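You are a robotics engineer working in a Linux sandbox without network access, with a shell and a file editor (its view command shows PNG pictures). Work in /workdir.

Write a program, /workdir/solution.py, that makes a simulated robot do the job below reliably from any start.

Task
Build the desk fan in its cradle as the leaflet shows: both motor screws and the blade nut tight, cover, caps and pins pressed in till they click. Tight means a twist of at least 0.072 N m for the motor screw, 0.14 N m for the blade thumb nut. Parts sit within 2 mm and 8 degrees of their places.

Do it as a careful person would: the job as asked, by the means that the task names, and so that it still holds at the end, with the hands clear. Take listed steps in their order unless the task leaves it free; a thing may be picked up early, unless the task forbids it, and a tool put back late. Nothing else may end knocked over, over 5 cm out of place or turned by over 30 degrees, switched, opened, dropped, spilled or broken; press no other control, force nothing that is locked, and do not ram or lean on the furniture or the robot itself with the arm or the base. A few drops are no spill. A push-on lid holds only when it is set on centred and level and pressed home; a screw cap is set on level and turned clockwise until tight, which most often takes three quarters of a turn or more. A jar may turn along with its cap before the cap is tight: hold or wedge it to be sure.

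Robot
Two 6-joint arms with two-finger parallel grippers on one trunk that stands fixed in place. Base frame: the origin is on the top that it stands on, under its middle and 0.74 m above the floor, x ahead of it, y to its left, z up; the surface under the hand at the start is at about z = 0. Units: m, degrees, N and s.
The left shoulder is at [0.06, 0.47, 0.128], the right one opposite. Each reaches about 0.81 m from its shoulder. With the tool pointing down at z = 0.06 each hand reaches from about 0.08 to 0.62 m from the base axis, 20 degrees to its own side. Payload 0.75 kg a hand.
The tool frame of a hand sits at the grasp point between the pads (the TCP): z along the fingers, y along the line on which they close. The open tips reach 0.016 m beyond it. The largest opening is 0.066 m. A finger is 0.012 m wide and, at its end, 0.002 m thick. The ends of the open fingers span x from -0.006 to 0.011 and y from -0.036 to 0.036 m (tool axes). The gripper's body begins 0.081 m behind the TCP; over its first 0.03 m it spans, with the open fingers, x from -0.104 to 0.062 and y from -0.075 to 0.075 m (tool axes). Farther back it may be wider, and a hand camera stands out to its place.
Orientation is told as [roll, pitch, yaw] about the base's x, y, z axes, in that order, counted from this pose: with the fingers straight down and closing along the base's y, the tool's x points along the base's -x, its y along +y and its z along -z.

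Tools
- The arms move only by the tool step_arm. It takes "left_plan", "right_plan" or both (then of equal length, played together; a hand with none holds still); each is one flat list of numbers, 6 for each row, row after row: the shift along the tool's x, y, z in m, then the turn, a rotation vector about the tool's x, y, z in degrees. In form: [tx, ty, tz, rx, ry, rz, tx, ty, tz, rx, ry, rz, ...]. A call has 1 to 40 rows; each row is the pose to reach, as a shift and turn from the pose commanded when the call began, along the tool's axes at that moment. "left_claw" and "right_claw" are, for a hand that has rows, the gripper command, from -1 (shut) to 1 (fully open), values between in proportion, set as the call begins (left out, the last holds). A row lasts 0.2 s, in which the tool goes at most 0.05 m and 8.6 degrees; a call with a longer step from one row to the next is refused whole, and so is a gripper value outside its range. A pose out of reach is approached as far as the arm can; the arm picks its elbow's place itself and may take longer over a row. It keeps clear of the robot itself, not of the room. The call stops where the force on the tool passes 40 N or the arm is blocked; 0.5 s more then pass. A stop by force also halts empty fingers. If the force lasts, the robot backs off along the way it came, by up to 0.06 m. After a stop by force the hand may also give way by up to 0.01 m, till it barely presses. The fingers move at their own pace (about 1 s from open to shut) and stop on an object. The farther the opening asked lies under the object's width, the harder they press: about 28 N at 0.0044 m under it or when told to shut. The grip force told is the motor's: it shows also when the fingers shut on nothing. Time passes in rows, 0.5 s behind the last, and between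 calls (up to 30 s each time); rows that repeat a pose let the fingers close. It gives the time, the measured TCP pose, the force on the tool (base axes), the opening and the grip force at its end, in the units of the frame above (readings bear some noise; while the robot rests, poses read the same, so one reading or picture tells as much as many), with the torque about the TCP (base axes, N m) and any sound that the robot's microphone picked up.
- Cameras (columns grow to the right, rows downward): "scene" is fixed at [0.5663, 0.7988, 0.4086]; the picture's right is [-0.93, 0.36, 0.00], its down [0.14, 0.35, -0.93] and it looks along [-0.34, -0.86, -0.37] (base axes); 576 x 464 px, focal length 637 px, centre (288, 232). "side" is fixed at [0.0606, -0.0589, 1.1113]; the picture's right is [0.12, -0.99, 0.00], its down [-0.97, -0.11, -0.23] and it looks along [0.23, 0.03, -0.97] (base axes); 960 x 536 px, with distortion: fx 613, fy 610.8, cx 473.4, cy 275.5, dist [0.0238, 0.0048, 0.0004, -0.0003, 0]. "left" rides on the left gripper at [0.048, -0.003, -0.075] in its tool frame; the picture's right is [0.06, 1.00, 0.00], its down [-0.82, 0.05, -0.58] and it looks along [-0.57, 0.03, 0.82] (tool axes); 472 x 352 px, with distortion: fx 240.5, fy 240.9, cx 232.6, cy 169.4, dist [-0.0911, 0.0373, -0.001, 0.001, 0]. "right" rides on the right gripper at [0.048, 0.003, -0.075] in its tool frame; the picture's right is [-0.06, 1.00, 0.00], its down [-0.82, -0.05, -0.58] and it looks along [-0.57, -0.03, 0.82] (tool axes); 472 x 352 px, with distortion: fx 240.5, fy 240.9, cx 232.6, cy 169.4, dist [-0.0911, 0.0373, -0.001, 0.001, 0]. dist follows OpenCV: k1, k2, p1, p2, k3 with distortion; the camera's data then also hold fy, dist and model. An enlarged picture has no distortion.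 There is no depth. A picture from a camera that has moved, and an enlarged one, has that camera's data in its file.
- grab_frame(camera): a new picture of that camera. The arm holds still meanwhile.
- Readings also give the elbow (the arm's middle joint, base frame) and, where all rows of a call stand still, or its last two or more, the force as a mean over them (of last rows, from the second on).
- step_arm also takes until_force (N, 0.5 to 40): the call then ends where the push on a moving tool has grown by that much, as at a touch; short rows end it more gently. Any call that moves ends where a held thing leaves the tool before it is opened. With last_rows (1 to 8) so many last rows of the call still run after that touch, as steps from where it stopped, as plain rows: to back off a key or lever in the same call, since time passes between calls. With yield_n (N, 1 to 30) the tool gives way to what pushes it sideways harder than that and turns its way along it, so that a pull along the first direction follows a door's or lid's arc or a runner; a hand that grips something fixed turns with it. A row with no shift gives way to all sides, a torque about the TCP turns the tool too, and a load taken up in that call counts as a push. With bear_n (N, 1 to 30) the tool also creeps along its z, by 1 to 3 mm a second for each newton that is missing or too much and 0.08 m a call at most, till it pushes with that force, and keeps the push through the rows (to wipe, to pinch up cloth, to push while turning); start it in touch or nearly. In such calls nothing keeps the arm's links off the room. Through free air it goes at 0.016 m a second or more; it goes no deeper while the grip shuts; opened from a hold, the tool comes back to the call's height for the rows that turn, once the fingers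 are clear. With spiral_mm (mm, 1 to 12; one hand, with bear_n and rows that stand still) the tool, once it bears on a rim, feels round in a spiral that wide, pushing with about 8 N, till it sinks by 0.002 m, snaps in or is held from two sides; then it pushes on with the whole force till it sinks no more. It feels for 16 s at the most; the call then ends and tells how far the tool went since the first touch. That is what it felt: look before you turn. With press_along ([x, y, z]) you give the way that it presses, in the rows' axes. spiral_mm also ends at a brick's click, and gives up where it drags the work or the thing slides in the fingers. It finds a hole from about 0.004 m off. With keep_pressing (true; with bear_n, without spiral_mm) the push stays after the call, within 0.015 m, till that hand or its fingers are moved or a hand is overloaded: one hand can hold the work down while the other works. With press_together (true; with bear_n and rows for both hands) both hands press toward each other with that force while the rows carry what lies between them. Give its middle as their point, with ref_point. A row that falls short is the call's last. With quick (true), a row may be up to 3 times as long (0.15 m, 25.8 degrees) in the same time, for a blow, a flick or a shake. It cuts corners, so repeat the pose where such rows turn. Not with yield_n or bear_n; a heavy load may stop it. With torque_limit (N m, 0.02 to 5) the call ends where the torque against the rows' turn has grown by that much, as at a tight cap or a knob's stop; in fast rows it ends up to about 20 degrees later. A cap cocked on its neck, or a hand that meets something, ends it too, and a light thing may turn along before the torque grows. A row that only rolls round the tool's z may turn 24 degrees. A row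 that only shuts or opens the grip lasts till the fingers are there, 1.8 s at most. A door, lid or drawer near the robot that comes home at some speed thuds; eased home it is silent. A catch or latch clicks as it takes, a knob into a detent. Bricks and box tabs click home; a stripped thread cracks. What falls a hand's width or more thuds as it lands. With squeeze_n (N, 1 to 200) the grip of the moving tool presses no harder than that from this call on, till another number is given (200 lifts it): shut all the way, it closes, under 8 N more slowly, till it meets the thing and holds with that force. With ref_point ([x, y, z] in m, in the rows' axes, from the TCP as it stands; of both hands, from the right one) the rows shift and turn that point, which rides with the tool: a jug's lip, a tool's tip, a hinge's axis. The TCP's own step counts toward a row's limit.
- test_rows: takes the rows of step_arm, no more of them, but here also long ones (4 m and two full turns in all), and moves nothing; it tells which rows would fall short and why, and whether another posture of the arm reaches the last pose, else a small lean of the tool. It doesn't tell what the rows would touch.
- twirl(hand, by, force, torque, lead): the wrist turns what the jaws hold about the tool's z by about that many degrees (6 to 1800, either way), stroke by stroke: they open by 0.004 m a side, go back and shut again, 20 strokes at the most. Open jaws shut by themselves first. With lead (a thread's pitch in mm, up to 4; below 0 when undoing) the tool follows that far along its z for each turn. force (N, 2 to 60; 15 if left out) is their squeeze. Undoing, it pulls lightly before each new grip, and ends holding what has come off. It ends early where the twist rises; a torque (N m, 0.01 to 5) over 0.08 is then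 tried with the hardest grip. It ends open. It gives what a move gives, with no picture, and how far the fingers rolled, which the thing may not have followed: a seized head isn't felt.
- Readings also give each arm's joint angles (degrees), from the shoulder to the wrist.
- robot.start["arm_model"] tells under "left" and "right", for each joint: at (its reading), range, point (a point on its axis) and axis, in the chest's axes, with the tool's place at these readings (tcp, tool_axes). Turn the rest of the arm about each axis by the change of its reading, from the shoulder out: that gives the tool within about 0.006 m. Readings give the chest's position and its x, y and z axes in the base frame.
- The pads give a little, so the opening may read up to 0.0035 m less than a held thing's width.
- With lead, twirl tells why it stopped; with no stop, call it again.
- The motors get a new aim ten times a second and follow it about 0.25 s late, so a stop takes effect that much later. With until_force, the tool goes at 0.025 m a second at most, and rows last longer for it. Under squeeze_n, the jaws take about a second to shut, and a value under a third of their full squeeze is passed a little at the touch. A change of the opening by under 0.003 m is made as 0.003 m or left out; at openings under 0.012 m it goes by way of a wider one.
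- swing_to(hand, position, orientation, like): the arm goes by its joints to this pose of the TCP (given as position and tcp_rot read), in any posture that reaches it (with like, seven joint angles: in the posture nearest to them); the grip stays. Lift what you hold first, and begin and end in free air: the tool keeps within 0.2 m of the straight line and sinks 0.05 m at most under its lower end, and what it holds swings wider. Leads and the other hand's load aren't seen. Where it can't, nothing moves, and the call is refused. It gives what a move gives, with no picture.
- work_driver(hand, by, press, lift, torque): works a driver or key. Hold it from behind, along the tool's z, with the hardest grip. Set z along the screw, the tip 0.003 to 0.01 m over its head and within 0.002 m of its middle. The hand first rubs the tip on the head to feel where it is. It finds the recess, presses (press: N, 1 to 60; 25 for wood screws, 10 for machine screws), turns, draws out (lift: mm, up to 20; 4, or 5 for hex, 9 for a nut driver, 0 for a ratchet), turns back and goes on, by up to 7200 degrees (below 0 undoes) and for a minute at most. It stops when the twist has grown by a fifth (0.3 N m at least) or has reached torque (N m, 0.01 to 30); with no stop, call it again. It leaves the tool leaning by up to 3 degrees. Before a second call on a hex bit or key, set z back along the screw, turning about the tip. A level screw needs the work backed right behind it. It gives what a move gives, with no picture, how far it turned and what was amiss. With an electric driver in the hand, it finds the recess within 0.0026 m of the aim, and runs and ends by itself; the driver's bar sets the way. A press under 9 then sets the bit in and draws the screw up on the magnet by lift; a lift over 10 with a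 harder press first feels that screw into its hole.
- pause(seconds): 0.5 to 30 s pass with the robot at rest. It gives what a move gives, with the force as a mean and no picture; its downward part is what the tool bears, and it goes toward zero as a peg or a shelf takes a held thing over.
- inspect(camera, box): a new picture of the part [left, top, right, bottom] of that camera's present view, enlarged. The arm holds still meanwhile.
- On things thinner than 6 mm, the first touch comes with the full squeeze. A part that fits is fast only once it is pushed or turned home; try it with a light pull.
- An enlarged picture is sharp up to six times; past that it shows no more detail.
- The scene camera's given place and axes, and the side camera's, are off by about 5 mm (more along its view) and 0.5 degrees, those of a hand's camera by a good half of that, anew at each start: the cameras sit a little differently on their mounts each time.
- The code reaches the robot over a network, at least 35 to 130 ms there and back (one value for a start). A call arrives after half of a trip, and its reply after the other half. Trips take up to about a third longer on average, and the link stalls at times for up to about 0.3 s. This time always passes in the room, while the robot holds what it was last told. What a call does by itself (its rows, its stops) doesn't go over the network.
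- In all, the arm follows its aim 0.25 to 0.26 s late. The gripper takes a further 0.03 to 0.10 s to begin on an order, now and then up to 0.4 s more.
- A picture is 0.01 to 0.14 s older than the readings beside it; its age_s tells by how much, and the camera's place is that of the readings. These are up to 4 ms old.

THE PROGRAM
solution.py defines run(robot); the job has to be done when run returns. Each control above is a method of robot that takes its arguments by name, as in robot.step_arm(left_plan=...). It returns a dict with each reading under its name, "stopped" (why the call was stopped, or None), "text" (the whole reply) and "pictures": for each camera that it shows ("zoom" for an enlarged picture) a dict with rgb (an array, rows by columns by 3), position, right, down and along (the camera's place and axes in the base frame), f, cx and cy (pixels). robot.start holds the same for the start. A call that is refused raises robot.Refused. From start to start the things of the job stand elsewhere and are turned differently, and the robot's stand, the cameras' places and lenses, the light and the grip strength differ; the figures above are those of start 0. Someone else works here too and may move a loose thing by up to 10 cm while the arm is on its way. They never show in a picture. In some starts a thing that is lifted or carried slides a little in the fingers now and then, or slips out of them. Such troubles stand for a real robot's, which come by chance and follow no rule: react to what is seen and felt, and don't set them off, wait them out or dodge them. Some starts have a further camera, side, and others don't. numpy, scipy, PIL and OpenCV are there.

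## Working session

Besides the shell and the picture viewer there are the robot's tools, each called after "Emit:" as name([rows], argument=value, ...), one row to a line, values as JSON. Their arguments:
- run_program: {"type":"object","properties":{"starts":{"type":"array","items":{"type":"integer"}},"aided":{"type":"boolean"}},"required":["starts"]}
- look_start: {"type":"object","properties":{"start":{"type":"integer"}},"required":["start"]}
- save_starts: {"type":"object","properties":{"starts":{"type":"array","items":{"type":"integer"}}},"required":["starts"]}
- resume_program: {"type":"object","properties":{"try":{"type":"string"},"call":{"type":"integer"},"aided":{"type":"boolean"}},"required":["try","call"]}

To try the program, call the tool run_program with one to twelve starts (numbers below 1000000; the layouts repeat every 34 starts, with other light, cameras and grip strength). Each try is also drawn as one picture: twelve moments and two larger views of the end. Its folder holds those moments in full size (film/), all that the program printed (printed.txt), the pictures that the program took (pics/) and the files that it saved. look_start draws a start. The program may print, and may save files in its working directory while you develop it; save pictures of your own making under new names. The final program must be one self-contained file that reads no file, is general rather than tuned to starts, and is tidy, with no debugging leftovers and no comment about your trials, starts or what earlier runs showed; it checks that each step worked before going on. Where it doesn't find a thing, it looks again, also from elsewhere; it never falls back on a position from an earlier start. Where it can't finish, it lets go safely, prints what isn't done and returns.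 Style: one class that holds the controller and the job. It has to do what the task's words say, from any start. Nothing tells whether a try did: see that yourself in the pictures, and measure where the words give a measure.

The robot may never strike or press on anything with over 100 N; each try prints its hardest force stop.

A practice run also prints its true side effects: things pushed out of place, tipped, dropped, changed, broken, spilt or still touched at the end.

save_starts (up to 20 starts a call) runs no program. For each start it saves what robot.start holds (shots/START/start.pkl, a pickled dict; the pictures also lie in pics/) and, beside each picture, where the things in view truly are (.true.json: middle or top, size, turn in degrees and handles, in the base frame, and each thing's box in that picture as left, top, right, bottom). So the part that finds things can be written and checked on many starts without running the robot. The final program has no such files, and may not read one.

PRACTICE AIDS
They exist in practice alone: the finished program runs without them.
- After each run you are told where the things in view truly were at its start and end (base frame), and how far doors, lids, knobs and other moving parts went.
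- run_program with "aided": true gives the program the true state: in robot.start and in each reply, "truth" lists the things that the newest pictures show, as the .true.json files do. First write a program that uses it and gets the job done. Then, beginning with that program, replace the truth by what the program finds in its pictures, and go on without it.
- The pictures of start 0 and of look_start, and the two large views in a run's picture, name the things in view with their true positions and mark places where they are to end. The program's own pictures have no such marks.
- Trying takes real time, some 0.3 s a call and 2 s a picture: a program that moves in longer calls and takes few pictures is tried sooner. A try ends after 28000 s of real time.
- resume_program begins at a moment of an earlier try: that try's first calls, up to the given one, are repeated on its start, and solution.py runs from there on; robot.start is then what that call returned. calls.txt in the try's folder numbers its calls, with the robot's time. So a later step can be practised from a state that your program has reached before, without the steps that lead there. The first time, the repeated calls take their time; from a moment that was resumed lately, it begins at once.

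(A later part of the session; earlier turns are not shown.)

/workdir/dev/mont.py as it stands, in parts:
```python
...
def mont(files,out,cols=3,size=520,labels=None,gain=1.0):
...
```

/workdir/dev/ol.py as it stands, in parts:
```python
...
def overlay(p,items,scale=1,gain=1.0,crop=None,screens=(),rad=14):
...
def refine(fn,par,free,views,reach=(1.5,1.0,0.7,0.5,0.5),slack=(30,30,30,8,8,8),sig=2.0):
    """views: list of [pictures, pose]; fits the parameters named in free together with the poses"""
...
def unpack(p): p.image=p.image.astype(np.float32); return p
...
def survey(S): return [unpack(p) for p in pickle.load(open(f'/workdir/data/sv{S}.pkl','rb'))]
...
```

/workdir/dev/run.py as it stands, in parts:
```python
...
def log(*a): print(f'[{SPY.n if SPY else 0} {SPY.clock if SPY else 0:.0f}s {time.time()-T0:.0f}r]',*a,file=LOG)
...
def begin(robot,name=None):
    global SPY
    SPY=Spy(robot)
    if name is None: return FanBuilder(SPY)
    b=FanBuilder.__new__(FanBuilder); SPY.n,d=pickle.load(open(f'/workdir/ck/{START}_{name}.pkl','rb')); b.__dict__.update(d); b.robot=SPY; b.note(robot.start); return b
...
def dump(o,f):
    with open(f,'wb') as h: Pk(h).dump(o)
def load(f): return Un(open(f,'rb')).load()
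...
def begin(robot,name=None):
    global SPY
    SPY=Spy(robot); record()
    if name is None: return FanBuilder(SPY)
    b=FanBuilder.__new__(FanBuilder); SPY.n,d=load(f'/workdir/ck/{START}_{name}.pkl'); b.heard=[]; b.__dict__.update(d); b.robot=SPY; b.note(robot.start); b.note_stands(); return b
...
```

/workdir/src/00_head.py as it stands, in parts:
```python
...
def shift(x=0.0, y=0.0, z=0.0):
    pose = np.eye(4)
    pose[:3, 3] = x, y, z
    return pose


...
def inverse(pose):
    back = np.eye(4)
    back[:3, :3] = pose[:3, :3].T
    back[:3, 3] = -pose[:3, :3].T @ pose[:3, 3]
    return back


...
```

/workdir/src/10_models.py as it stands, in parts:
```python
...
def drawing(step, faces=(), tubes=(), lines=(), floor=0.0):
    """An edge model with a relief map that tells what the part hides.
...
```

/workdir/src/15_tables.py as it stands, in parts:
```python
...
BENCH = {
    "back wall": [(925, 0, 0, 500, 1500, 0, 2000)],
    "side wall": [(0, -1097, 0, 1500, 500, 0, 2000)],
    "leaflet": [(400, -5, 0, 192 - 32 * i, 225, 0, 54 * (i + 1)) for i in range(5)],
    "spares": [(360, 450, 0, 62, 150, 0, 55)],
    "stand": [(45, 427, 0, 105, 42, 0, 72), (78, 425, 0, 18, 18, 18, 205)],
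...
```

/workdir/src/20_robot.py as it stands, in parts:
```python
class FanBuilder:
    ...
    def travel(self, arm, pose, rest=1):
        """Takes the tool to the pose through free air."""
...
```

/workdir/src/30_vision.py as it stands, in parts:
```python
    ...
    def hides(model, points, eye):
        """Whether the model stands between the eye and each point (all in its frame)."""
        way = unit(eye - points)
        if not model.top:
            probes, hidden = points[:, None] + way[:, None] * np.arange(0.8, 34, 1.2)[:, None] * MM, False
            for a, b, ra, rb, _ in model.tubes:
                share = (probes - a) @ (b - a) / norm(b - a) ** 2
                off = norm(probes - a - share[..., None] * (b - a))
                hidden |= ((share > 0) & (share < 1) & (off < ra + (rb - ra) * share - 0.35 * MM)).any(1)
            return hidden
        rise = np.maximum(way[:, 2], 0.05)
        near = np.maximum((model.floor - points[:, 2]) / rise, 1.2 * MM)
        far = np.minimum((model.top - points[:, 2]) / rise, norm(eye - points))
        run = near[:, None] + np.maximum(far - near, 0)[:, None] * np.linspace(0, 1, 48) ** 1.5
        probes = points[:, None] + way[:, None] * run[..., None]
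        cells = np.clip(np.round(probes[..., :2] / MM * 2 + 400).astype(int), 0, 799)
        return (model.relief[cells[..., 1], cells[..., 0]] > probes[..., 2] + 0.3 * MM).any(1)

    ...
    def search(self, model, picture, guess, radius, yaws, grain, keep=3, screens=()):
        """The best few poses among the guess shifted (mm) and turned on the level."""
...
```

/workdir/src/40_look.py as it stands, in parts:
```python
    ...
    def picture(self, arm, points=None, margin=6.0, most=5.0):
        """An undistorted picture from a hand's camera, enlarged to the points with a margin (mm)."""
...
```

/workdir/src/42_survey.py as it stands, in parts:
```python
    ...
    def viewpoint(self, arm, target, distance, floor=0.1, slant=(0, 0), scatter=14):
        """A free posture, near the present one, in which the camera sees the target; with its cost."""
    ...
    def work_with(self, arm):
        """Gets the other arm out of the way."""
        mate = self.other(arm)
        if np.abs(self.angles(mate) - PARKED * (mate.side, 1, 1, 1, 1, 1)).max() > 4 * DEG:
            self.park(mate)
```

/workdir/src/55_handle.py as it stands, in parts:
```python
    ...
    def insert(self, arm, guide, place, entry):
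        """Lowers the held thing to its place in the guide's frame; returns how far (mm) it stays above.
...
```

View /workdir/v/a.png

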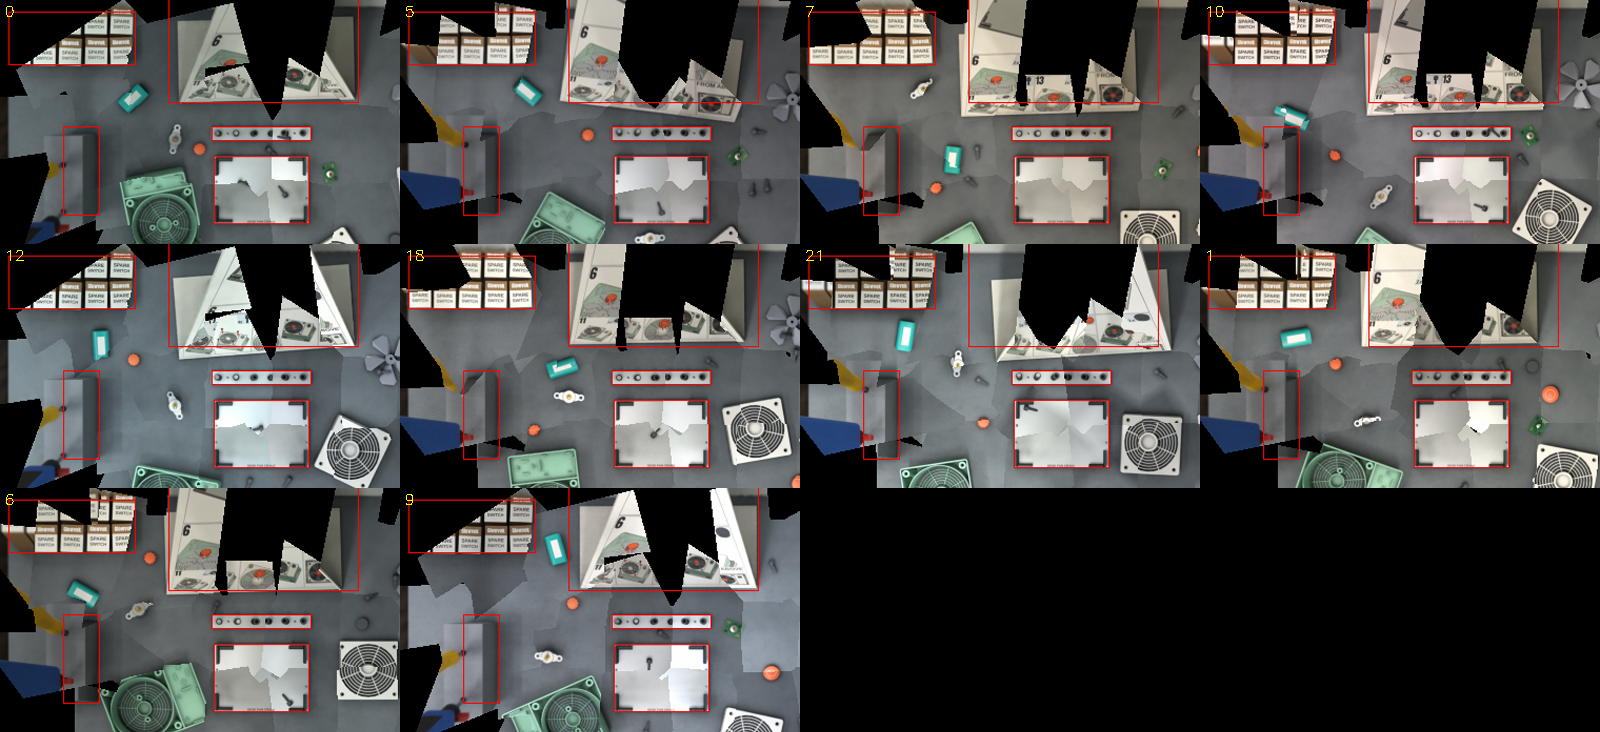

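```bash
cd /workdir; python3 - <<'E'
s=open('src/30_vision.py').read()
s=s.replace('''            probes, hidden = points[:, None] + way[:, None] * np.arange(0.8, 34, 1.2)[:, None] * MM, False
''','''            probes = points[:, None] + way[:, None] * np.arange(0.8, 34, 1.2)[:, None] * MM
            hidden = np.zeros(len(points), bool)
''')
open('src/30_vision.py','w').write(s)
s=open('src/15_tables.py').read()
s=s.replace('''    "leaflet": [(400, -5, 0, 192 - 32 * i, 225, 0, 54 * (i + 1)) for i in range(5)],''','''    "leaflet": [(400, 0, 0, 250 - 25 * i, 270, 0, 45 * (i + 1)) for i in range(6)],''')
open('src/15_tables.py','w').write(s)
E
cat > solution.py <<'E'
import sys; sys.path.insert(0,'/workdir/dev')
from run import *
import run as R
def pack(p):
    q=SimpleNamespace(**p.__dict__); q.image=np.clip(p.image+.5,0,255).astype(np.uint8); q.fits={}; return q
@guarded
def run(robot):
    b=begin(robot,'cal'); S=R.START; b.blocks['leaflet']=np.array(BENCH['leaflet'],float); P=[]
    for arm in b.arms[::-1]:
        b.work_with(arm)
        for slant in ((22,-20*arm.side*-1),(25,0)):
            _,goal=b.viewpoint(arm,(0.19,0,0.03),0.36,0.15,slant,5); log(goal)
            if goal is None: continue
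            b.travel(arm,goal,rest=3); P.append(b.picture(arm))
    pickle.dump([pack(p) for p in P],open(f'/workdir/data/lf{S}.pkl','wb'))
E
```

```text
(no output)
```

Emit:
resume_program(try="014_start5", call=77)

```text
start 5: the program ran to its end; ended at 213 s after 9 calls; force stops 0; side effects: none; picture: runs/056_start5/film.png
truly, at the start (base frame, m): desk fan housing middle [0.185, 0.204, 0.024], turned 61.0 degrees; eared motor middle [0.203, -0.015, 0.023], turned 95.0 degrees; fan rotor middle [0.533, -0.358, 0.005], turned 110.0 degrees; battery pack middle [0.549, 0.274, 0.009], turned 50.0 degrees; speed board middle [0.397, -0.226, 0.014], turned -54.0 degrees; front guard middle [0.136, -0.197, 0.014], turned -141.0 degrees; motor screw middle [0.45, 0.055, 0.03], turned 0.0 degrees; motor screw middle [0.45, 0.015, 0.03], turned 0.0 degrees; push pin middle [0.272, -0.04, 0.013], turned -72.0 degrees; push pin middle [0.318, -0.262, 0.005], turned -94.0 degrees; push pin middle [0.453, -0.278, 0.005], turned 177.0 degrees; push pin middle [0.327, -0.295, 0.005], turned -84.0 degrees; blade thumb nut middle [0.446, 0.133, 0.007], turned 83.0 degrees; battery cover middle [0.208, -0.532, 0.01], turned -120.0 degrees; speed wheel cap middle [0.359, -0.491, 0.007], turned -148.0 degrees; hub cap middle [0.348, -0.405, 0.005], turned -113.0 degrees
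truly, at the end (base frame, m): desk fan housing middle [0.185, 0.204, 0.024], turned 61.0 degrees; eared motor middle [0.203, -0.015, 0.023], turned 95.0 degrees; fan rotor middle [0.533, -0.358, 0.005], turned 110.0 degrees; battery pack middle [0.549, 0.274, 0.009], turned 50.0 degrees; speed board middle [0.397, -0.226, 0.014], turned -54.0 degrees; front guard middle [0.136, -0.197, 0.014], turned -141.0 degrees; motor screw middle [0.45, 0.055, 0.03], turned 0.0 degrees; motor screw middle [0.45, 0.015, 0.03], turned 0.0 degrees; push pin middle [0.272, -0.04, 0.013], turned -72.0 degrees; push pin middle [0.318, -0.262, 0.005], turned -94.0 degrees; push pin middle [0.453, -0.278, 0.005], turned 177.0 degrees; push pin middle [0.327, -0.295, 0.005], turned -84.0 degrees; blade thumb nut middle [0.446, 0.133, 0.007], turned 83.0 degrees; battery cover middle [0.208, -0.532, 0.01], turned -120.0 degrees; speed wheel cap middle [0.359, -0.491, 0.007], turned -148.0 degrees; hub cap middle [0.348, -0.405, 0.005], turned -113.0 degrees
```

```bash
cd /workdir; dev/lg; dev/py <<'E'
P=[unpack(p) for p in pickle.load(open('data/lf5.pkl','rb'))]
for p in P: print(inverse(p.view)[:3,3]/MM)
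mont([rgb(p) for p in P],'/workdir/v/a.png',2,600)
E
```

```text
[77 195s 46r] [ 1.2   0.47  1.08 -0.86  1.49 -1.35]
[79 200s 48r] [ 0.92  0.29  1.2  -0.46  1.28 -1.4 ]
[82 206s 50r] [-1.33  0.74  0.53  0.85  1.63  1.7 ]
[84 211s 52r] [-1.06  0.4   0.88  0.44  1.38  1.84]Traceback (most recent call last):
  File "/workdir/dev/_t.py", line 2, in <module>
    P=[unpack(p) for p in pickle.load(open('data/lf5.pkl','rb'))]
                                      ~~~~^^^^^^^^^^^^^^^^^^^^^
FileNotFoundError: [Errno 2] No such file or directory: 'data/lf5.pkl'
```

View /workdir/v/a.png

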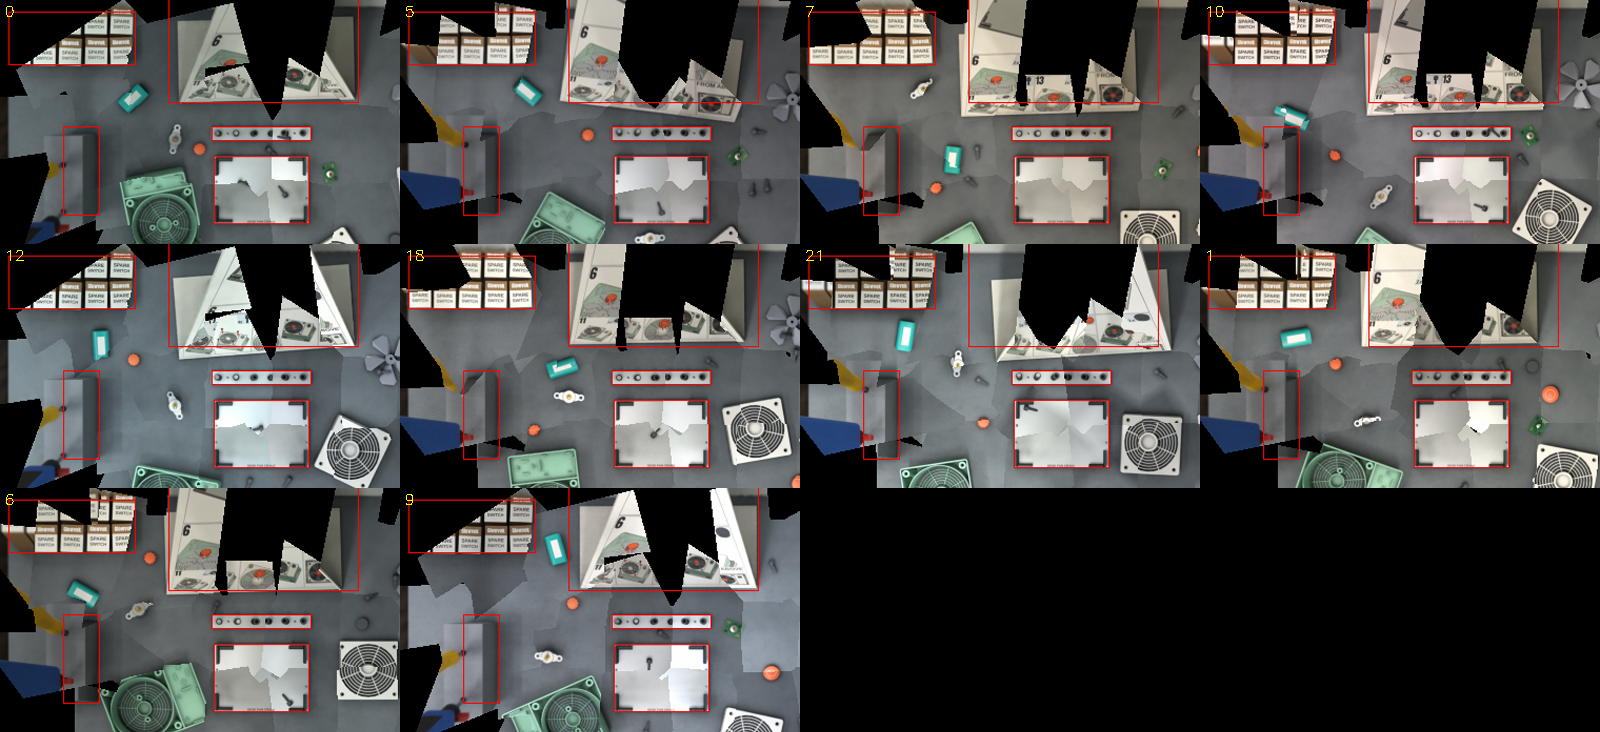

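```bash
cd /workdir; dev/py <<'E'
P=[unpack(p) for p in pickle.load(open('/workdir/data/lf5.pkl','rb'))]
for p in P: print(inverse(p.view)[:3,3]/MM, p.image.shape, p.f)
mont([rgb(p) for p in P],'/workdir/v/a.png',2,472)
E
```

```text
[ 13.74  -6.03 324.95] (351, 472, 3) 227.3
[ 89.03 -94.47 332.14] (351, 472, 3) 227.3
[  2.82  21.61 352.25] (351, 472, 3) 227.3
[ 84.49 110.54 386.7 ] (351, 472, 3) 227.3
```

View /workdir/v/a.png

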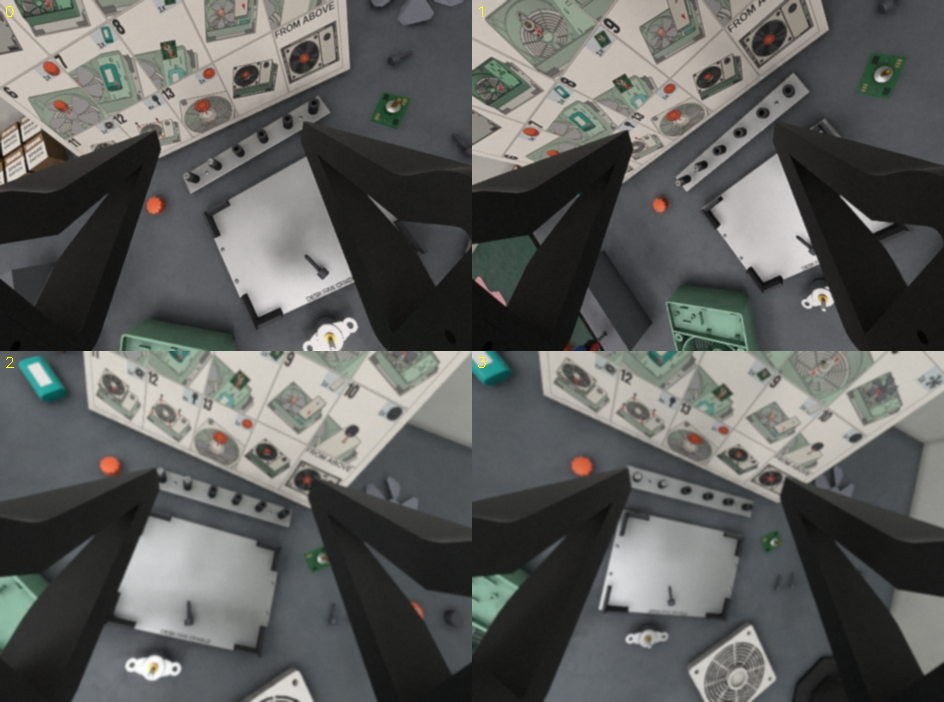

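```bash
cd /workdir; dev/py <<'E'
P=[unpack(p) for p in pickle.load(open('/workdir/data/lf5.pkl','rb'))]
def lf(w=210,z0=2,run=85,rise=150):
    return drawing(5,(),(),[(LIGHT,(run,w,rise),(0,w,z0),(0,-w,z0),(run,-w,rise))])
m=lf(); G=[g for p in P for g in B.search(m,p,shift(.19),60,np.arange(-12,13,1.5),4,2)]
F=[B.fit(m,P,g,(30,30,1,.3,.3,5),8) for g in G]; f=max(F,key=lambda f:f.count); print(P6(f.pose),f.share,f.count)
v=[[[p],f.pose] for p in P]
par=refine(lf,dict(w=210,z0=2,run=85,rise=150),['w','z0','run'],[[P,f.pose]],reach=(6,4,3,2,2),slack=(30,30,.1,.05,.05,5),sig=10)
m=lf(**par); f=B.fit(m,P,f.pose,(30,30,1,.3,.3,5),5); print(P6(f.pose),f.share,f.count)
mont([overlay(p,[(m,f.pose)],rad=20) for p in P],'/workdir/v/a.png',2,472)
for S in DATA:
    Q=[p for p in survey(S) if inverse(p.view)[0,3]>0.02 and abs(inverse(p.view)[1,3])<.33]
    G=[g for p in Q for g in B.search(m,p,shift(.19),60,np.arange(-12,13,1.5),4,1)]
    F=[B.fit(m,Q,g,(30,30,1,.3,.3,5),8) for g in G]; f=max(F,key=lambda f:f.count); print(S,len(Q),P6(f.pose),round(f.share,2),round(f.count))
E
```

```text
[185.11  34.43   3.     0.11  -0.43  -7.09] 1.0 396.0
w=209.62(0.26), z0=2.71(0.56), run=84.54(0.54) | share [1.0]
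[184.84  34.35   3.01   0.18  -0.44  -7.06] 1.0 396.0
0 7 [211.41 -12.82   2.21   0.12  -0.15   1.37] 0.97 206
5 6 [186.08  35.08   1.69   0.23  -0.4   -7.14] 0.89 238
7 6 [180.89  29.25   1.74  -0.27  -0.05   1.69] 0.88 223
10 6 [183.15  16.07   3.79  -0.02   0.     1.49] 0.97 265
12 7 [192.54 -13.16   1.97   0.06  -0.12   4.48] 0.9 216
18 6 [216.24   9.37   1.4    0.14  -0.71   0.89] 0.84 153
21 6 [181.62 -16.4    3.05  -0.12  -0.26   3.41] 0.47 140
1 6 [211.41   2.76   2.38  -0.03  -0.01   0.84] 0.6 120
6 6 [203.6   17.05   2.39  -0.15  -0.31   1.48] 0.91 199
9 7 [214.33 -17.44   1.4   -0.37   0.34  -0.02] 0.82 171
```

View /workdir/v/a.png

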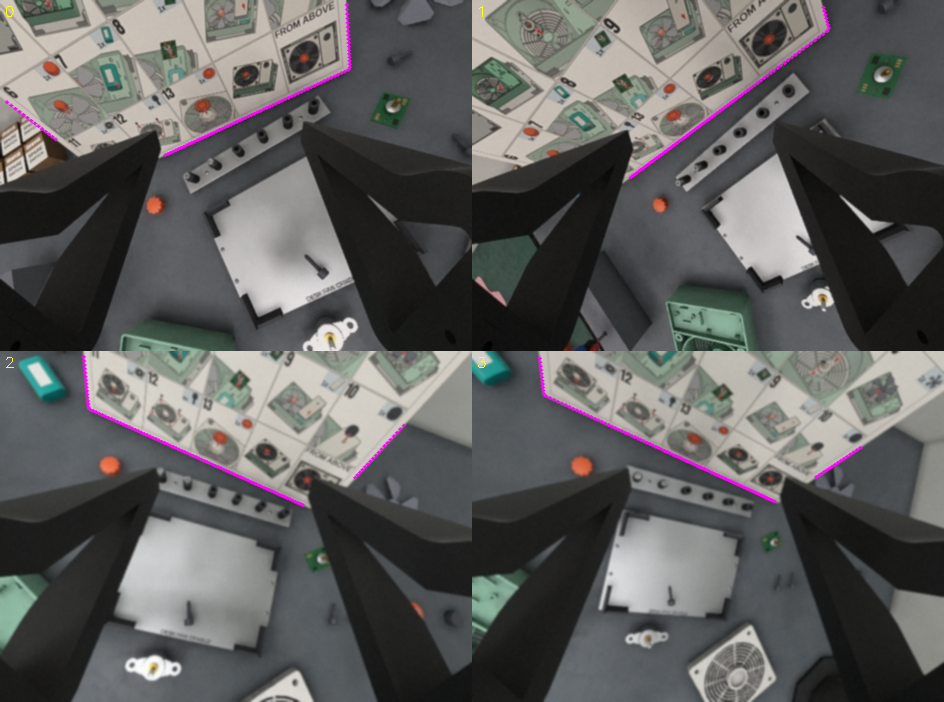

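```bash
cd /workdir; ls runs/034_start5 | head -20; for r in 029 034 035 037 038 039; do echo "== $r"; cat runs/${r}_start5/solution.py 2>/dev/null | tail -n +4; done
```

```text
calls.txt
fan_built.py
film
film.png
log.txt
p
pics
printed.txt
solution.py
== 029
def run(robot):
    b=begin(robot,'screw_free'); traces(); arm=b.left
    del b.blocks['driver']
    t=b.add_thing(DRIVER,shift(-.0045,.424,.006)); g=next(b.grasps(t))
    b.pick(arm,t,g); log('home',P6(t.pose)); b.home=t.pose
    b.glide(arm,raised(b.tool(arm),.056),0.005,rest=1)
    b.glide(arm,shift(-.02)@b.tool(arm),0.005,rest=2)
    b.check_load(arm); log('held',P6(arm.load.pose))
    b.picture(arm,[(b.tool(arm)@arm.load.pose)[:3,3]],10)
    H=b.the(HOUSING); S=H.pose@shift(-.026,.029,.0335)
    yaw=np.degrees(np.arctan2(*(S[:3,3]-arm.base[:3,3])[1::-1])); X=lying(*S[:2,3],yaw,S[2,3]); log(P6(X))
    b.travel(arm,raised(X,.025)@inverse(arm.load.pose),rest=3)
    b.check_load(arm); log('held',P6(arm.load.pose))
    b.picture(arm,[S[:3,3]],25)
    c,goal=b.viewpoint(b.right,S[:3,3],0.15,0.08,(40,25),6); b.travel(b.right,goal,rest=3)
    p=b.picture(b.right,[S[:3,3]],30); p.driver=b.tool(arm)@arm.load.pose; p.S=S
    b.glide(arm,raised(X,.004)@inverse(arm.load.pose),.005,rest=2)
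    b.settle(arm,raised(X,.003)@inverse(arm.load.pose),.4,arm.load.pose[:3,3],1)
    p=b.picture(arm,[S[:3,3]],15); p.driver=b.tool(arm)@arm.load.pose; p.S=S
    p=b.picture(b.right,[S[:3,3]],15); p.driver=b.tool(arm)@arm.load.pose; p.S=S
    b.X=X; checkpoint(b,'driver_over')
== 034
@guarded
def run(robot):
    b=begin(robot,'driver_over'); traces(); arm=b.left; X=b.X; H=b.the(HOUSING); r=b.right
    def st(tag):
        p=b.picture(b.left,[X[:3,3]],15); p.driver=b.tool(arm)@arm.load.pose; p.S=X
        s=[(t['centre'],t['yaw'],t['tilt']) for t in R.SPY.truth if t['name']=='motor screw' and t['centre'][0]<.4]
        log(tag,p.n,P6(inverse(X)@p.driver),b.reply['left_contact_force'],s)
    spot=apply(H.pose,(.008,-.050,.039))
    yaw=np.degrees(np.arctan2(*(spot-r.base[:3,3])[1::-1]))
    b.glide(r,b.tool(r)@shift(z=-.05))
    b.set_claw(r,0.0)
    T=lying(*spot[:2],yaw,spot[2]+.003)@turn(y=-28)@turn(z=-150)@DOWN@shift(*-FINGER_ENDS)
    b.travel(r,T@shift(z=-.025)); b.glide(r,T,.005,rest=2)
    for h in b.press(r,T,FINGER_ENDS,(3,5)): log('hold',h)
    b.settle(arm,raised(X,.003)@inverse(arm.load.pose),.4,arm.load.pose[:3,3],1); st('over')
    G=raised(X,-3*MM)@inverse(arm.load.pose)
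    b.glide(arm,G,.003,rest=2,push=b.pushing(arm,X[:3,3],(0,0,-2)),learn=False); st('in')
    for h in b.press(arm,G,arm.load.pose[:3,3],np.linspace(9,22,20),4):
        heard=b.reply.get('heard'); st(f'press {h:.1f}')
        if heard: break
    b.check_load(arm)
    b.relax(arm); st('relaxed')
    T=b.tool(arm)
    for h in (3,5,8,14):
        b.glide(arm,raised(T,h*MM),.003,rest=2); st(f'up {h}')
    b.check_load(arm)
    b.relax(r); b.glide(r,b.tool(r)@shift(z=-.03)); st('off')
    checkpoint(b,'driven')
== 035
def tr(k): return [(t['centre'],t['yaw'],t['tilt']) for t in R.SPY.truth if k in t['name']]
@guarded
def run(robot):
    b=begin(robot,'driven'); traces(); arm=b.left; H=b.the(HOUSING); M=b.the(MOTOR)
    b.park(b.right)
    b.glide(arm,raised(b.tool(arm),.025))
    home=lying(*apply(b.home,(0,0,.066))[:2],0,b.home[2,3])
    b.insert(arm,BENCH_TOP,home,68); b.let_go(arm,24); b.glide(arm,b.tool(arm)@shift(z=-.06)); b.picture(arm); log(tr('driver'))
    checkpoint(b,'driver_back')
    t=b.the(ROTOR); log(P6(t.pose))
    arm=b.mount(t,M,shift(z=.0271),19); b.picture(arm,[M.pose[:3,3]],50); log(tr('rotor'))
    b.let_go(arm); b.picture(arm); log(tr('rotor'))
    checkpoint(b,'rotor')
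== 037
def run(robot):
    b=begin(robot,'driver_back'); traces(); claw_trace(); arm=b.left; H=b.the(HOUSING); M=b.the(MOTOR)
    t=b.the(ROTOR); b.note_thing(t,t.pose@turn(z=180))
    arm=b.mount(t,M,shift(z=.0271),19); b.picture(arm,[M.pose[:3,3]],50); log(tr('rotor'))
    b.let_go(arm); b.picture(arm); log(tr('rotor'))
    checkpoint(b,'rotor')
== 038
def run(robot):
    b=begin(robot,'rotor'); traces(); claw_trace(); H=b.the(HOUSING); M=b.the(MOTOR); t=b.the(NUT)
    place=shift(z=.0371)
    cost,arm,grasp,seat=b.plan(t,[M.pose@place@turn(z=a) for a in range(0,360,30)],[H.name,b.the(ROTOR).name])
    b.pick(arm,t,grasp)
    q=posture(arm.base,seat@grasp); place=inverse(M.pose)@seat@turn(z=np.degrees(q[5])+145)
    b.insert(arm,H,inverse(H.pose)@M.pose@place,9); log(tr('nut'),b.angles(arm)/DEG)
    b.picture(arm,[M.pose[:3,3]+(0,0,.04)],30)
    checkpoint(b,'nut_on')
    axis=(b.tool(arm)@arm.load.pose)[:3,3]; log(axis/MM,M.pose[:3,3]/MM)
    for k in range(12):
        try: b.roll(arm,290,torque_limit=.1); stop=False
        except Trouble as e: stop=True
        b.picture(arm,[M.pose[:3,3]+(0,0,.04)],30)
        log('stroke',k,tr('nut'),tr('rotor'),b.angles(arm)[5]/DEG,b.reply[arm.name+'_wrist_torque'])
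        if stop: break
        b.set_claw(arm,.036); arm.load=None
        T=shift(*axis[:2],M.pose[2,3]+.0371+.004+.016)@DOWN; q=posture(arm.base,T)
        if q is None: T=T@turn(z=90); q=posture(arm.base,T)
        T=T@turn(z=-145-np.degrees(q[5]))
        b.roll(arm,-145-np.degrees(b.angles(arm)[5])); b.settle(arm,T,.7,FINGER_ENDS*(0,0,1),1.5,5)
        b.set_claw(arm,0)
    checkpoint(b,'nut_down')
== 039
def run(robot):
    b=begin(robot,'nut_down'); arm=b.left; M=b.the(MOTOR)
    for k in range(22):
        t=b.roll(arm,3 if k<12 else 8,stride=2,rest=1)
        if k%2: b.picture(arm,[M.pose[:3,3]+(0,0,.04)],30)
        log(k,f'{b.angles(arm)[5]/DEG:.1f} trail {t:.2f}',b.reply['left_wrist_torque'],*((tr('nut'),tr('housing')) if k%2 else ()))
```

```bash
cd /workdir; for r in 034 038 039; do echo "== $r"; cut -c1-220 runs/${r}_start5/log.txt | grep -v "settle\|check_load\|locate" | tail -28; done; echo == 016; tail -n +4 runs/016_start5/solution.py; cut -c1-200 runs/016_start5/log.txt | tail -22
```

```text
== 034
[220 386s 5r] hold -0.22762809556165636
[221 387s 6r] hold -0.33308483477113154
[228 393s 10r] over 228 [-0.4   0.01  2.96  0.03  0.07 -0.03] [0.2, 1.4, 1.1] [([0.29, -0.015, 0.032], -28.0, 0)]
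[230 394s 11r] in 230 [ 0.   -1.6  -1.87 -0.18 -0.34 -0.32] [8.9, -19.6, 6.6] [([0.29, -0.015, 0.032], -28.0, 0)]
[232 396s 13r] press 0.3 232 [-5.24  1.52 -2.72 -0.09  0.78  0.36] [-3.4, 7.1, 5.4] [([0.29, -0.015, 0.031], 177.0, 0)]
[234 398s 14r] press -2.0 234 [-1.14 -0.81 -5.    0.02  0.39  0.21] [-0.8, 1.4, 10.4] [([0.29, -0.015, 0.029], 3.0, 0)]
[236 399s 16r] press -5.7 236 [ 1.67  0.21 -8.66  0.01  0.05  0.04] [3.0, -5.7, 9.1] [([0.29, -0.015, 0.028], 36.0, 0)]
[237 401s 18r] TEXT heard: click
[238 401s 18r] press -7.0 238 [  1.49   0.07 -10.    -0.59  -0.28   3.  ] [5.1, -12.9, 16.2] [([0.29, -0.015, 0.027], 180.0, 0)]
[241 402s 21r] relaxed 241 [-0.61 -0.02 -9.57 -0.62  0.57  3.02] [7.2, -14.7, 3.3] [([0.29, -0.015, 0.027], 180.0, 0)]
[243 404s 23r] up 3 243 [-1.58 -0.63 -6.95 -0.63  0.67  2.79] [-0.8, 0.9, -10.7] [([0.29, -0.015, 0.027], 180.0, 0)]
[245 405s 24r] up 5 245 [-1.04 -1.95 -5.65 -0.91  0.55  3.19] [-4.9, 11.0, -6.8] [([0.29, -0.015, 0.027], 180.0, 0)]
[247 406s 26r] up 8 247 [-0.07 -0.66 -1.16 -0.71  0.56  2.73] [-7.4, 14.0, -6.6] [([0.29, -0.015, 0.027], 180.0, 0)]
[249 408s 27r] up 14 249 [-0.69 -0.57  3.12 -0.71  0.64  3.1 ] [-7.4, 17.4, -10.7] [([0.29, -0.015, 0.027], 180.0, 0)]
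[253 410s 30r] off 253 [ 0.85 -0.61  3.36 -0.74  0.12  2.87] [-5.8, 14.7, -8.7] [([0.29, -0.016, 0.027], 180.0, 0)]
[254 411s 31r] CHECKPOINT driven 254
== 038
[333 517s 34r] insert [ 0.16 -0.5   4.97 -0.28  0.31 -0.01]
[333 517s 34r] [([0.316, -0.016, 0.061], 82.0, 0)] [ -63.38   42.64   53.9    -0.02   81.96 -145.34]
[335 518s 35r] CHECKPOINT nut_on 335
[335 518s 35r] [-0.4  27.12 51.75] [-0.74 28.99 11.61]
[338 522s 40r] stroke 0 [([0.317, -0.016, 0.06], 154.0, 0)] [([0.319, -0.016, 0.043], -179.0, 0)] 143.8869599096767 [-0.45, -0.01, 0.04]
[339 524s 41r] claw left 36.0 -> 36.1 F 0.0 ends [ 5.1  26.21 55.48] then [-0.19  0.31  0.09]
[344 531s 45r] claw left 0.0 -> 23.6 F 33.2 ends [-1.31 24.27 52.08] then [-0.04 -0.52 -0.12]
[347 535s 49r] stroke 1 [([0.317, -0.016, 0.06], -136.0, 0)] [([0.315, -0.016, 0.043], 23.0, 0)] 144.65985442822944 [0.58, 0.11, 0.05]
[348 536s 50r] claw left 36.0 -> 35.7 F 0.0 ends [ 4.44 26.51 51.38] then [0.27 0.73 0.22]
[354 544s 52r] claw left 0.0 -> 23.6 F 32.8 ends [-0.81 24.42 51.82] then [-0.34  0.34 -0.51]
[357 549s 57r] stroke 2 [([0.316, -0.015, 0.06], -64.0, 1)] [([0.314, -0.016, 0.045], 23.0, 1)] 144.27742479083525 [-0.24, -0.33, 0.02]
[358 550s 58r] claw left 36.0 -> 35.7 F 0.0 ends [ 2.96 27.52 53.43] then [ 0.2   0.79 -0.29]
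[363 557s 60r] claw left 0.0 -> 23.9 F 32.9 ends [-0.59 24.43 53.67] then [ 0.37 -0.26  0.3 ]
[366 562s 64r] stroke 3 [([0.317, -0.016, 0.058], 7.0, 0)] [([0.316, -0.016, 0.043], 22.0, 0)] 144.42967082862006 [0.47, 0.05, 0.02]
[367 562s 65r] claw left 36.0 -> 36.1 F 0.0 ends [ 4.49 26.27 52.37] then [ 0.16  0.55 -0.19]
[373 570s 67r] claw left 0.0 -> 23.9 F 32.5 ends [-0.94 24.04 52.96] then [-0.38  0.03  0.15]
[376 574s 71r] stroke 4 [([0.316, -0.016, 0.06], 78.0, 1)] [([0.315, -0.016, 0.045], 22.0, 1)] 144.50785601386156 [0.28, 0.12, 0.02]
[377 575s 72r] claw left 36.0 -> 36.1 F 0.0 ends [ 3.17 27.06 54.43] then [ 0.12  0.68 -0.17]
[381 581s 74r] claw left 0.0 -> 23.9 F 33.4 ends [-1.29 23.63 53.63] then [ 0.69 -0.3  -0.1 ]
[384 586s 79r] stroke 5 [([0.316, -0.016, 0.056], 150.0, 0)] [([0.315, -0.016, 0.043], 22.0, 0)] 144.35141934024892 [-0.15, -0.4, 0.0]
[385 587s 80r] claw left 36.0 -> 36.1 F 0.1 ends [ 5.11 25.89 52.56] then [-0.18  0.52  1.01]
[389 592s 81r] claw left 0.0 -> 23.9 F 33.6 ends [-0.47 23.88 53.17] then [ 0.39  0.32 -0.5 ]
[392 597s 86r] stroke 6 [([0.316, -0.016, 0.057], -138.0, 1)] [([0.315, -0.016, 0.044], 22.0, 1)] 144.36205144978382 [0.47, 0.05, 0.05]
[393 598s 86r] claw left 36.0 -> 36.1 F 0.1 ends [ 4.24 25.81 53.44] then [-1.47  1.01 -1.62]
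[400 606s 89r] claw left 0.0 -> 24.3 F 33.1 ends [-0.26 24.13 53.42] then [-0.52  0.15  0.47]
[401 609s 92r] STOPPED step_arm stopped in row 7 (left hand): the torque grew by the amount asked; the commanded pose is now the measured one
[402 609s 92r] stroke 7 [([0.317, -0.016, 0.055], 94.0, 0)] [([0.315, -0.016, 0.043], 23.0, 0)] -14.123865659920357 [-0.31, -0.26, -0.2]
[403 610s 94r] CHECKPOINT nut_down 403
== 039
[412 617s 74r] 5 0.1 trail 3.26 [-0.33, -0.2, 0.38] [([0.317, -0.016, 0.055], 81.0, 0)] [([0.317, -0.045, 0.032], 0.0, 0)]
[413 619s 75r] 6 2.5 trail 3.86 [-0.29, -0.21, 0.52]
[415 620s 76r] 7 4.9 trail 4.38 [-0.19, -0.25, 0.6] [([0.317, -0.016, 0.055], 81.0, 0)] [([0.317, -0.045, 0.032], 0.0, 0)]
[416 621s 77r] 8 8.0 trail 4.23 [0.0, 0.14, 0.63]
[418 622s 78r] 9 10.9 trail 4.38 [0.03, 0.14, 0.55] [([0.317, -0.017, 0.055], 81.0, 0)] [([0.317, -0.045, 0.032], 0.0, 0)]
[419 623s 79r] 10 14.2 trail 4.05 [-0.19, 0.02, 0.53]
[421 624s 81r] 11 17.8 trail 3.61 [-0.08, -0.26, 0.48] [([0.317, -0.017, 0.055], 81.0, 0)] [([0.317, -0.045, 0.032], 0.0, 0)]
[422 626s 82r] 12 26.2 trail 3.20 [0.24, 0.13, 0.35]
[424 628s 84r] 13 35.3 trail 2.22 [0.52, 0.08, 0.19] [([0.317, -0.017, 0.055], 81.0, 0)] [([0.317, -0.045, 0.032], 0.0, 0)]
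[425 630s 85r] 14 41.8 trail 3.58 [-0.02, -0.19, 0.44]
[427 632s 87r] 15 51.7 trail 1.91 [-0.03, 0.04, 0.1] [([0.317, -0.017, 0.055], 81.0, 0)] [([0.317, -0.045, 0.032], 0.0, 0)]
[428 634s 88r] 16 59.1 trail 2.45 [-0.04, 0.01, 0.23]
[430 635s 90r] 17 67.5 trail 2.04 [-0.11, -0.06, 0.12] [([0.317, -0.017, 0.055], 81.0, 0)] [([0.317, -0.045, 0.032], 0.0, 0)]
[431 637s 91r] 18 75.7 trail 1.91 [0.13, -0.01, 0.12]
[432 639s 92r] STOPPED step_arm stopped in row 3 (left hand): the held thing left the tool; the commanded pose is now the measured one
[432 639s 92r] Traceback (most recent call last):
  File "/workdir/dev/run.py", line 88, in run
    try: fn(robot)
         ~~^^^^^^^
  File "solution.py", line 7, in run
    t=b.roll(arm,3 if k<12 else 8,stride=2,rest=1)
  File "fan", line 638, in roll
    self.send(arm, [arm.aim @ turn(z=step) for step in steps], **options)
    ~~~~~~~~~^^^^^^^^^^^^^^^^^^^^^^^^^^^^^^^^^^^^^^^^^^^^^^^^^^^^^^^^^^^^
  File "fan", line 576, in send
    raise Trouble(reply["stopped"])
run.Trouble: stopped in row 3 (left hand): the held thing left the tool; the commanded pose is now the measured one

== 016
def run(robot):
    b=begin(robot,'motor'); traces()
    H,M=b.the(HOUSING),b.the(MOTOR)
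    S=[t for t in b.things if t.part is SCREW]
    place=shift(-.026,0,.0085)
    arm=b.mount(S[0],M,place,12.9)
    b.check_load(arm); log(P6(inverse(M.pose@place)@b.tool(arm)@arm.load.pose))
    checkpoint(b,'screw_in')
    b.let_go(arm,6)
    b.locate(arm,S[0],3); log(P6(inverse(M.pose@place)@S[0].pose))
    checkpoint(b,'screw_free')
[152 293s 27r] plan motor screw 6 8.7 ('left', 10, 10)
[155 302s 29r] locate motor screw 6 True share 0.81 n 132 moved [-0.74 -0.53  0.73  0.07 -0.03 -0.  ]
[157 304s 30r] locate motor screw 6 True share 0.83 n 131 moved [ 0.38  0.22  3.1   0.    0.02 -0.  ]
[160 307s 31r] settle 0.26
[162 309s 32r] settle 0.06
[165 312s 33r] check_load motor screw w 0.0076 share 0.61 n 40 moved [ 1.16  0.36  0.5   1.03 -2.92  0.01]
[167 315s 35r] check_load motor screw w 0.0076 share 0.73 n 53 moved [ 0.36  1.45 -2.07  6.02 -0.56  0.01]
[168 315s 35r] locate motor 1 True share 0.98 n 223 moved [-0.09 -0.08 -0.24 -0.18  0.04 -0.01]
[170 317s 36r] check_load motor screw w 0.0076 share 0.89 n 59 moved [-0.95 -0.48 -0.74 -2.84  2.76  0.  ]
[171 317s 36r] locate motor 1 True share 0.85 n 177 moved [-0.03  0.04  0.12 -0.03 -0.05  0.07]
[177 324s 39r] settle 0.30
[178 326s 40r] insert [ 2.33  0.77  4.32 -0.16 -0.78  0.1 ]
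[179 326s 41r] check_load motor screw w 0.0072 share 0.72 n 45 moved [-0.66  0.16  0.01 -0.63 -1.99 -0.  ]
[179 326s 41r] [  1.92  -0.03   4.33  -1.48  -2.5  -29.89]
[180 327s 42r] CHECKPOINT screw_in 180
[184 332s 44r] locate motor screw 6 True share 0.93 n 140 moved [-0.83 -1.24 -0.74  0.11  0.09  0.  ]
[184 332s 44r] [  0.67  -0.62   3.67  -1.31  -2.52 -29.9 ]
[185 333s 44r] CHECKPOINT screw_free 185
```

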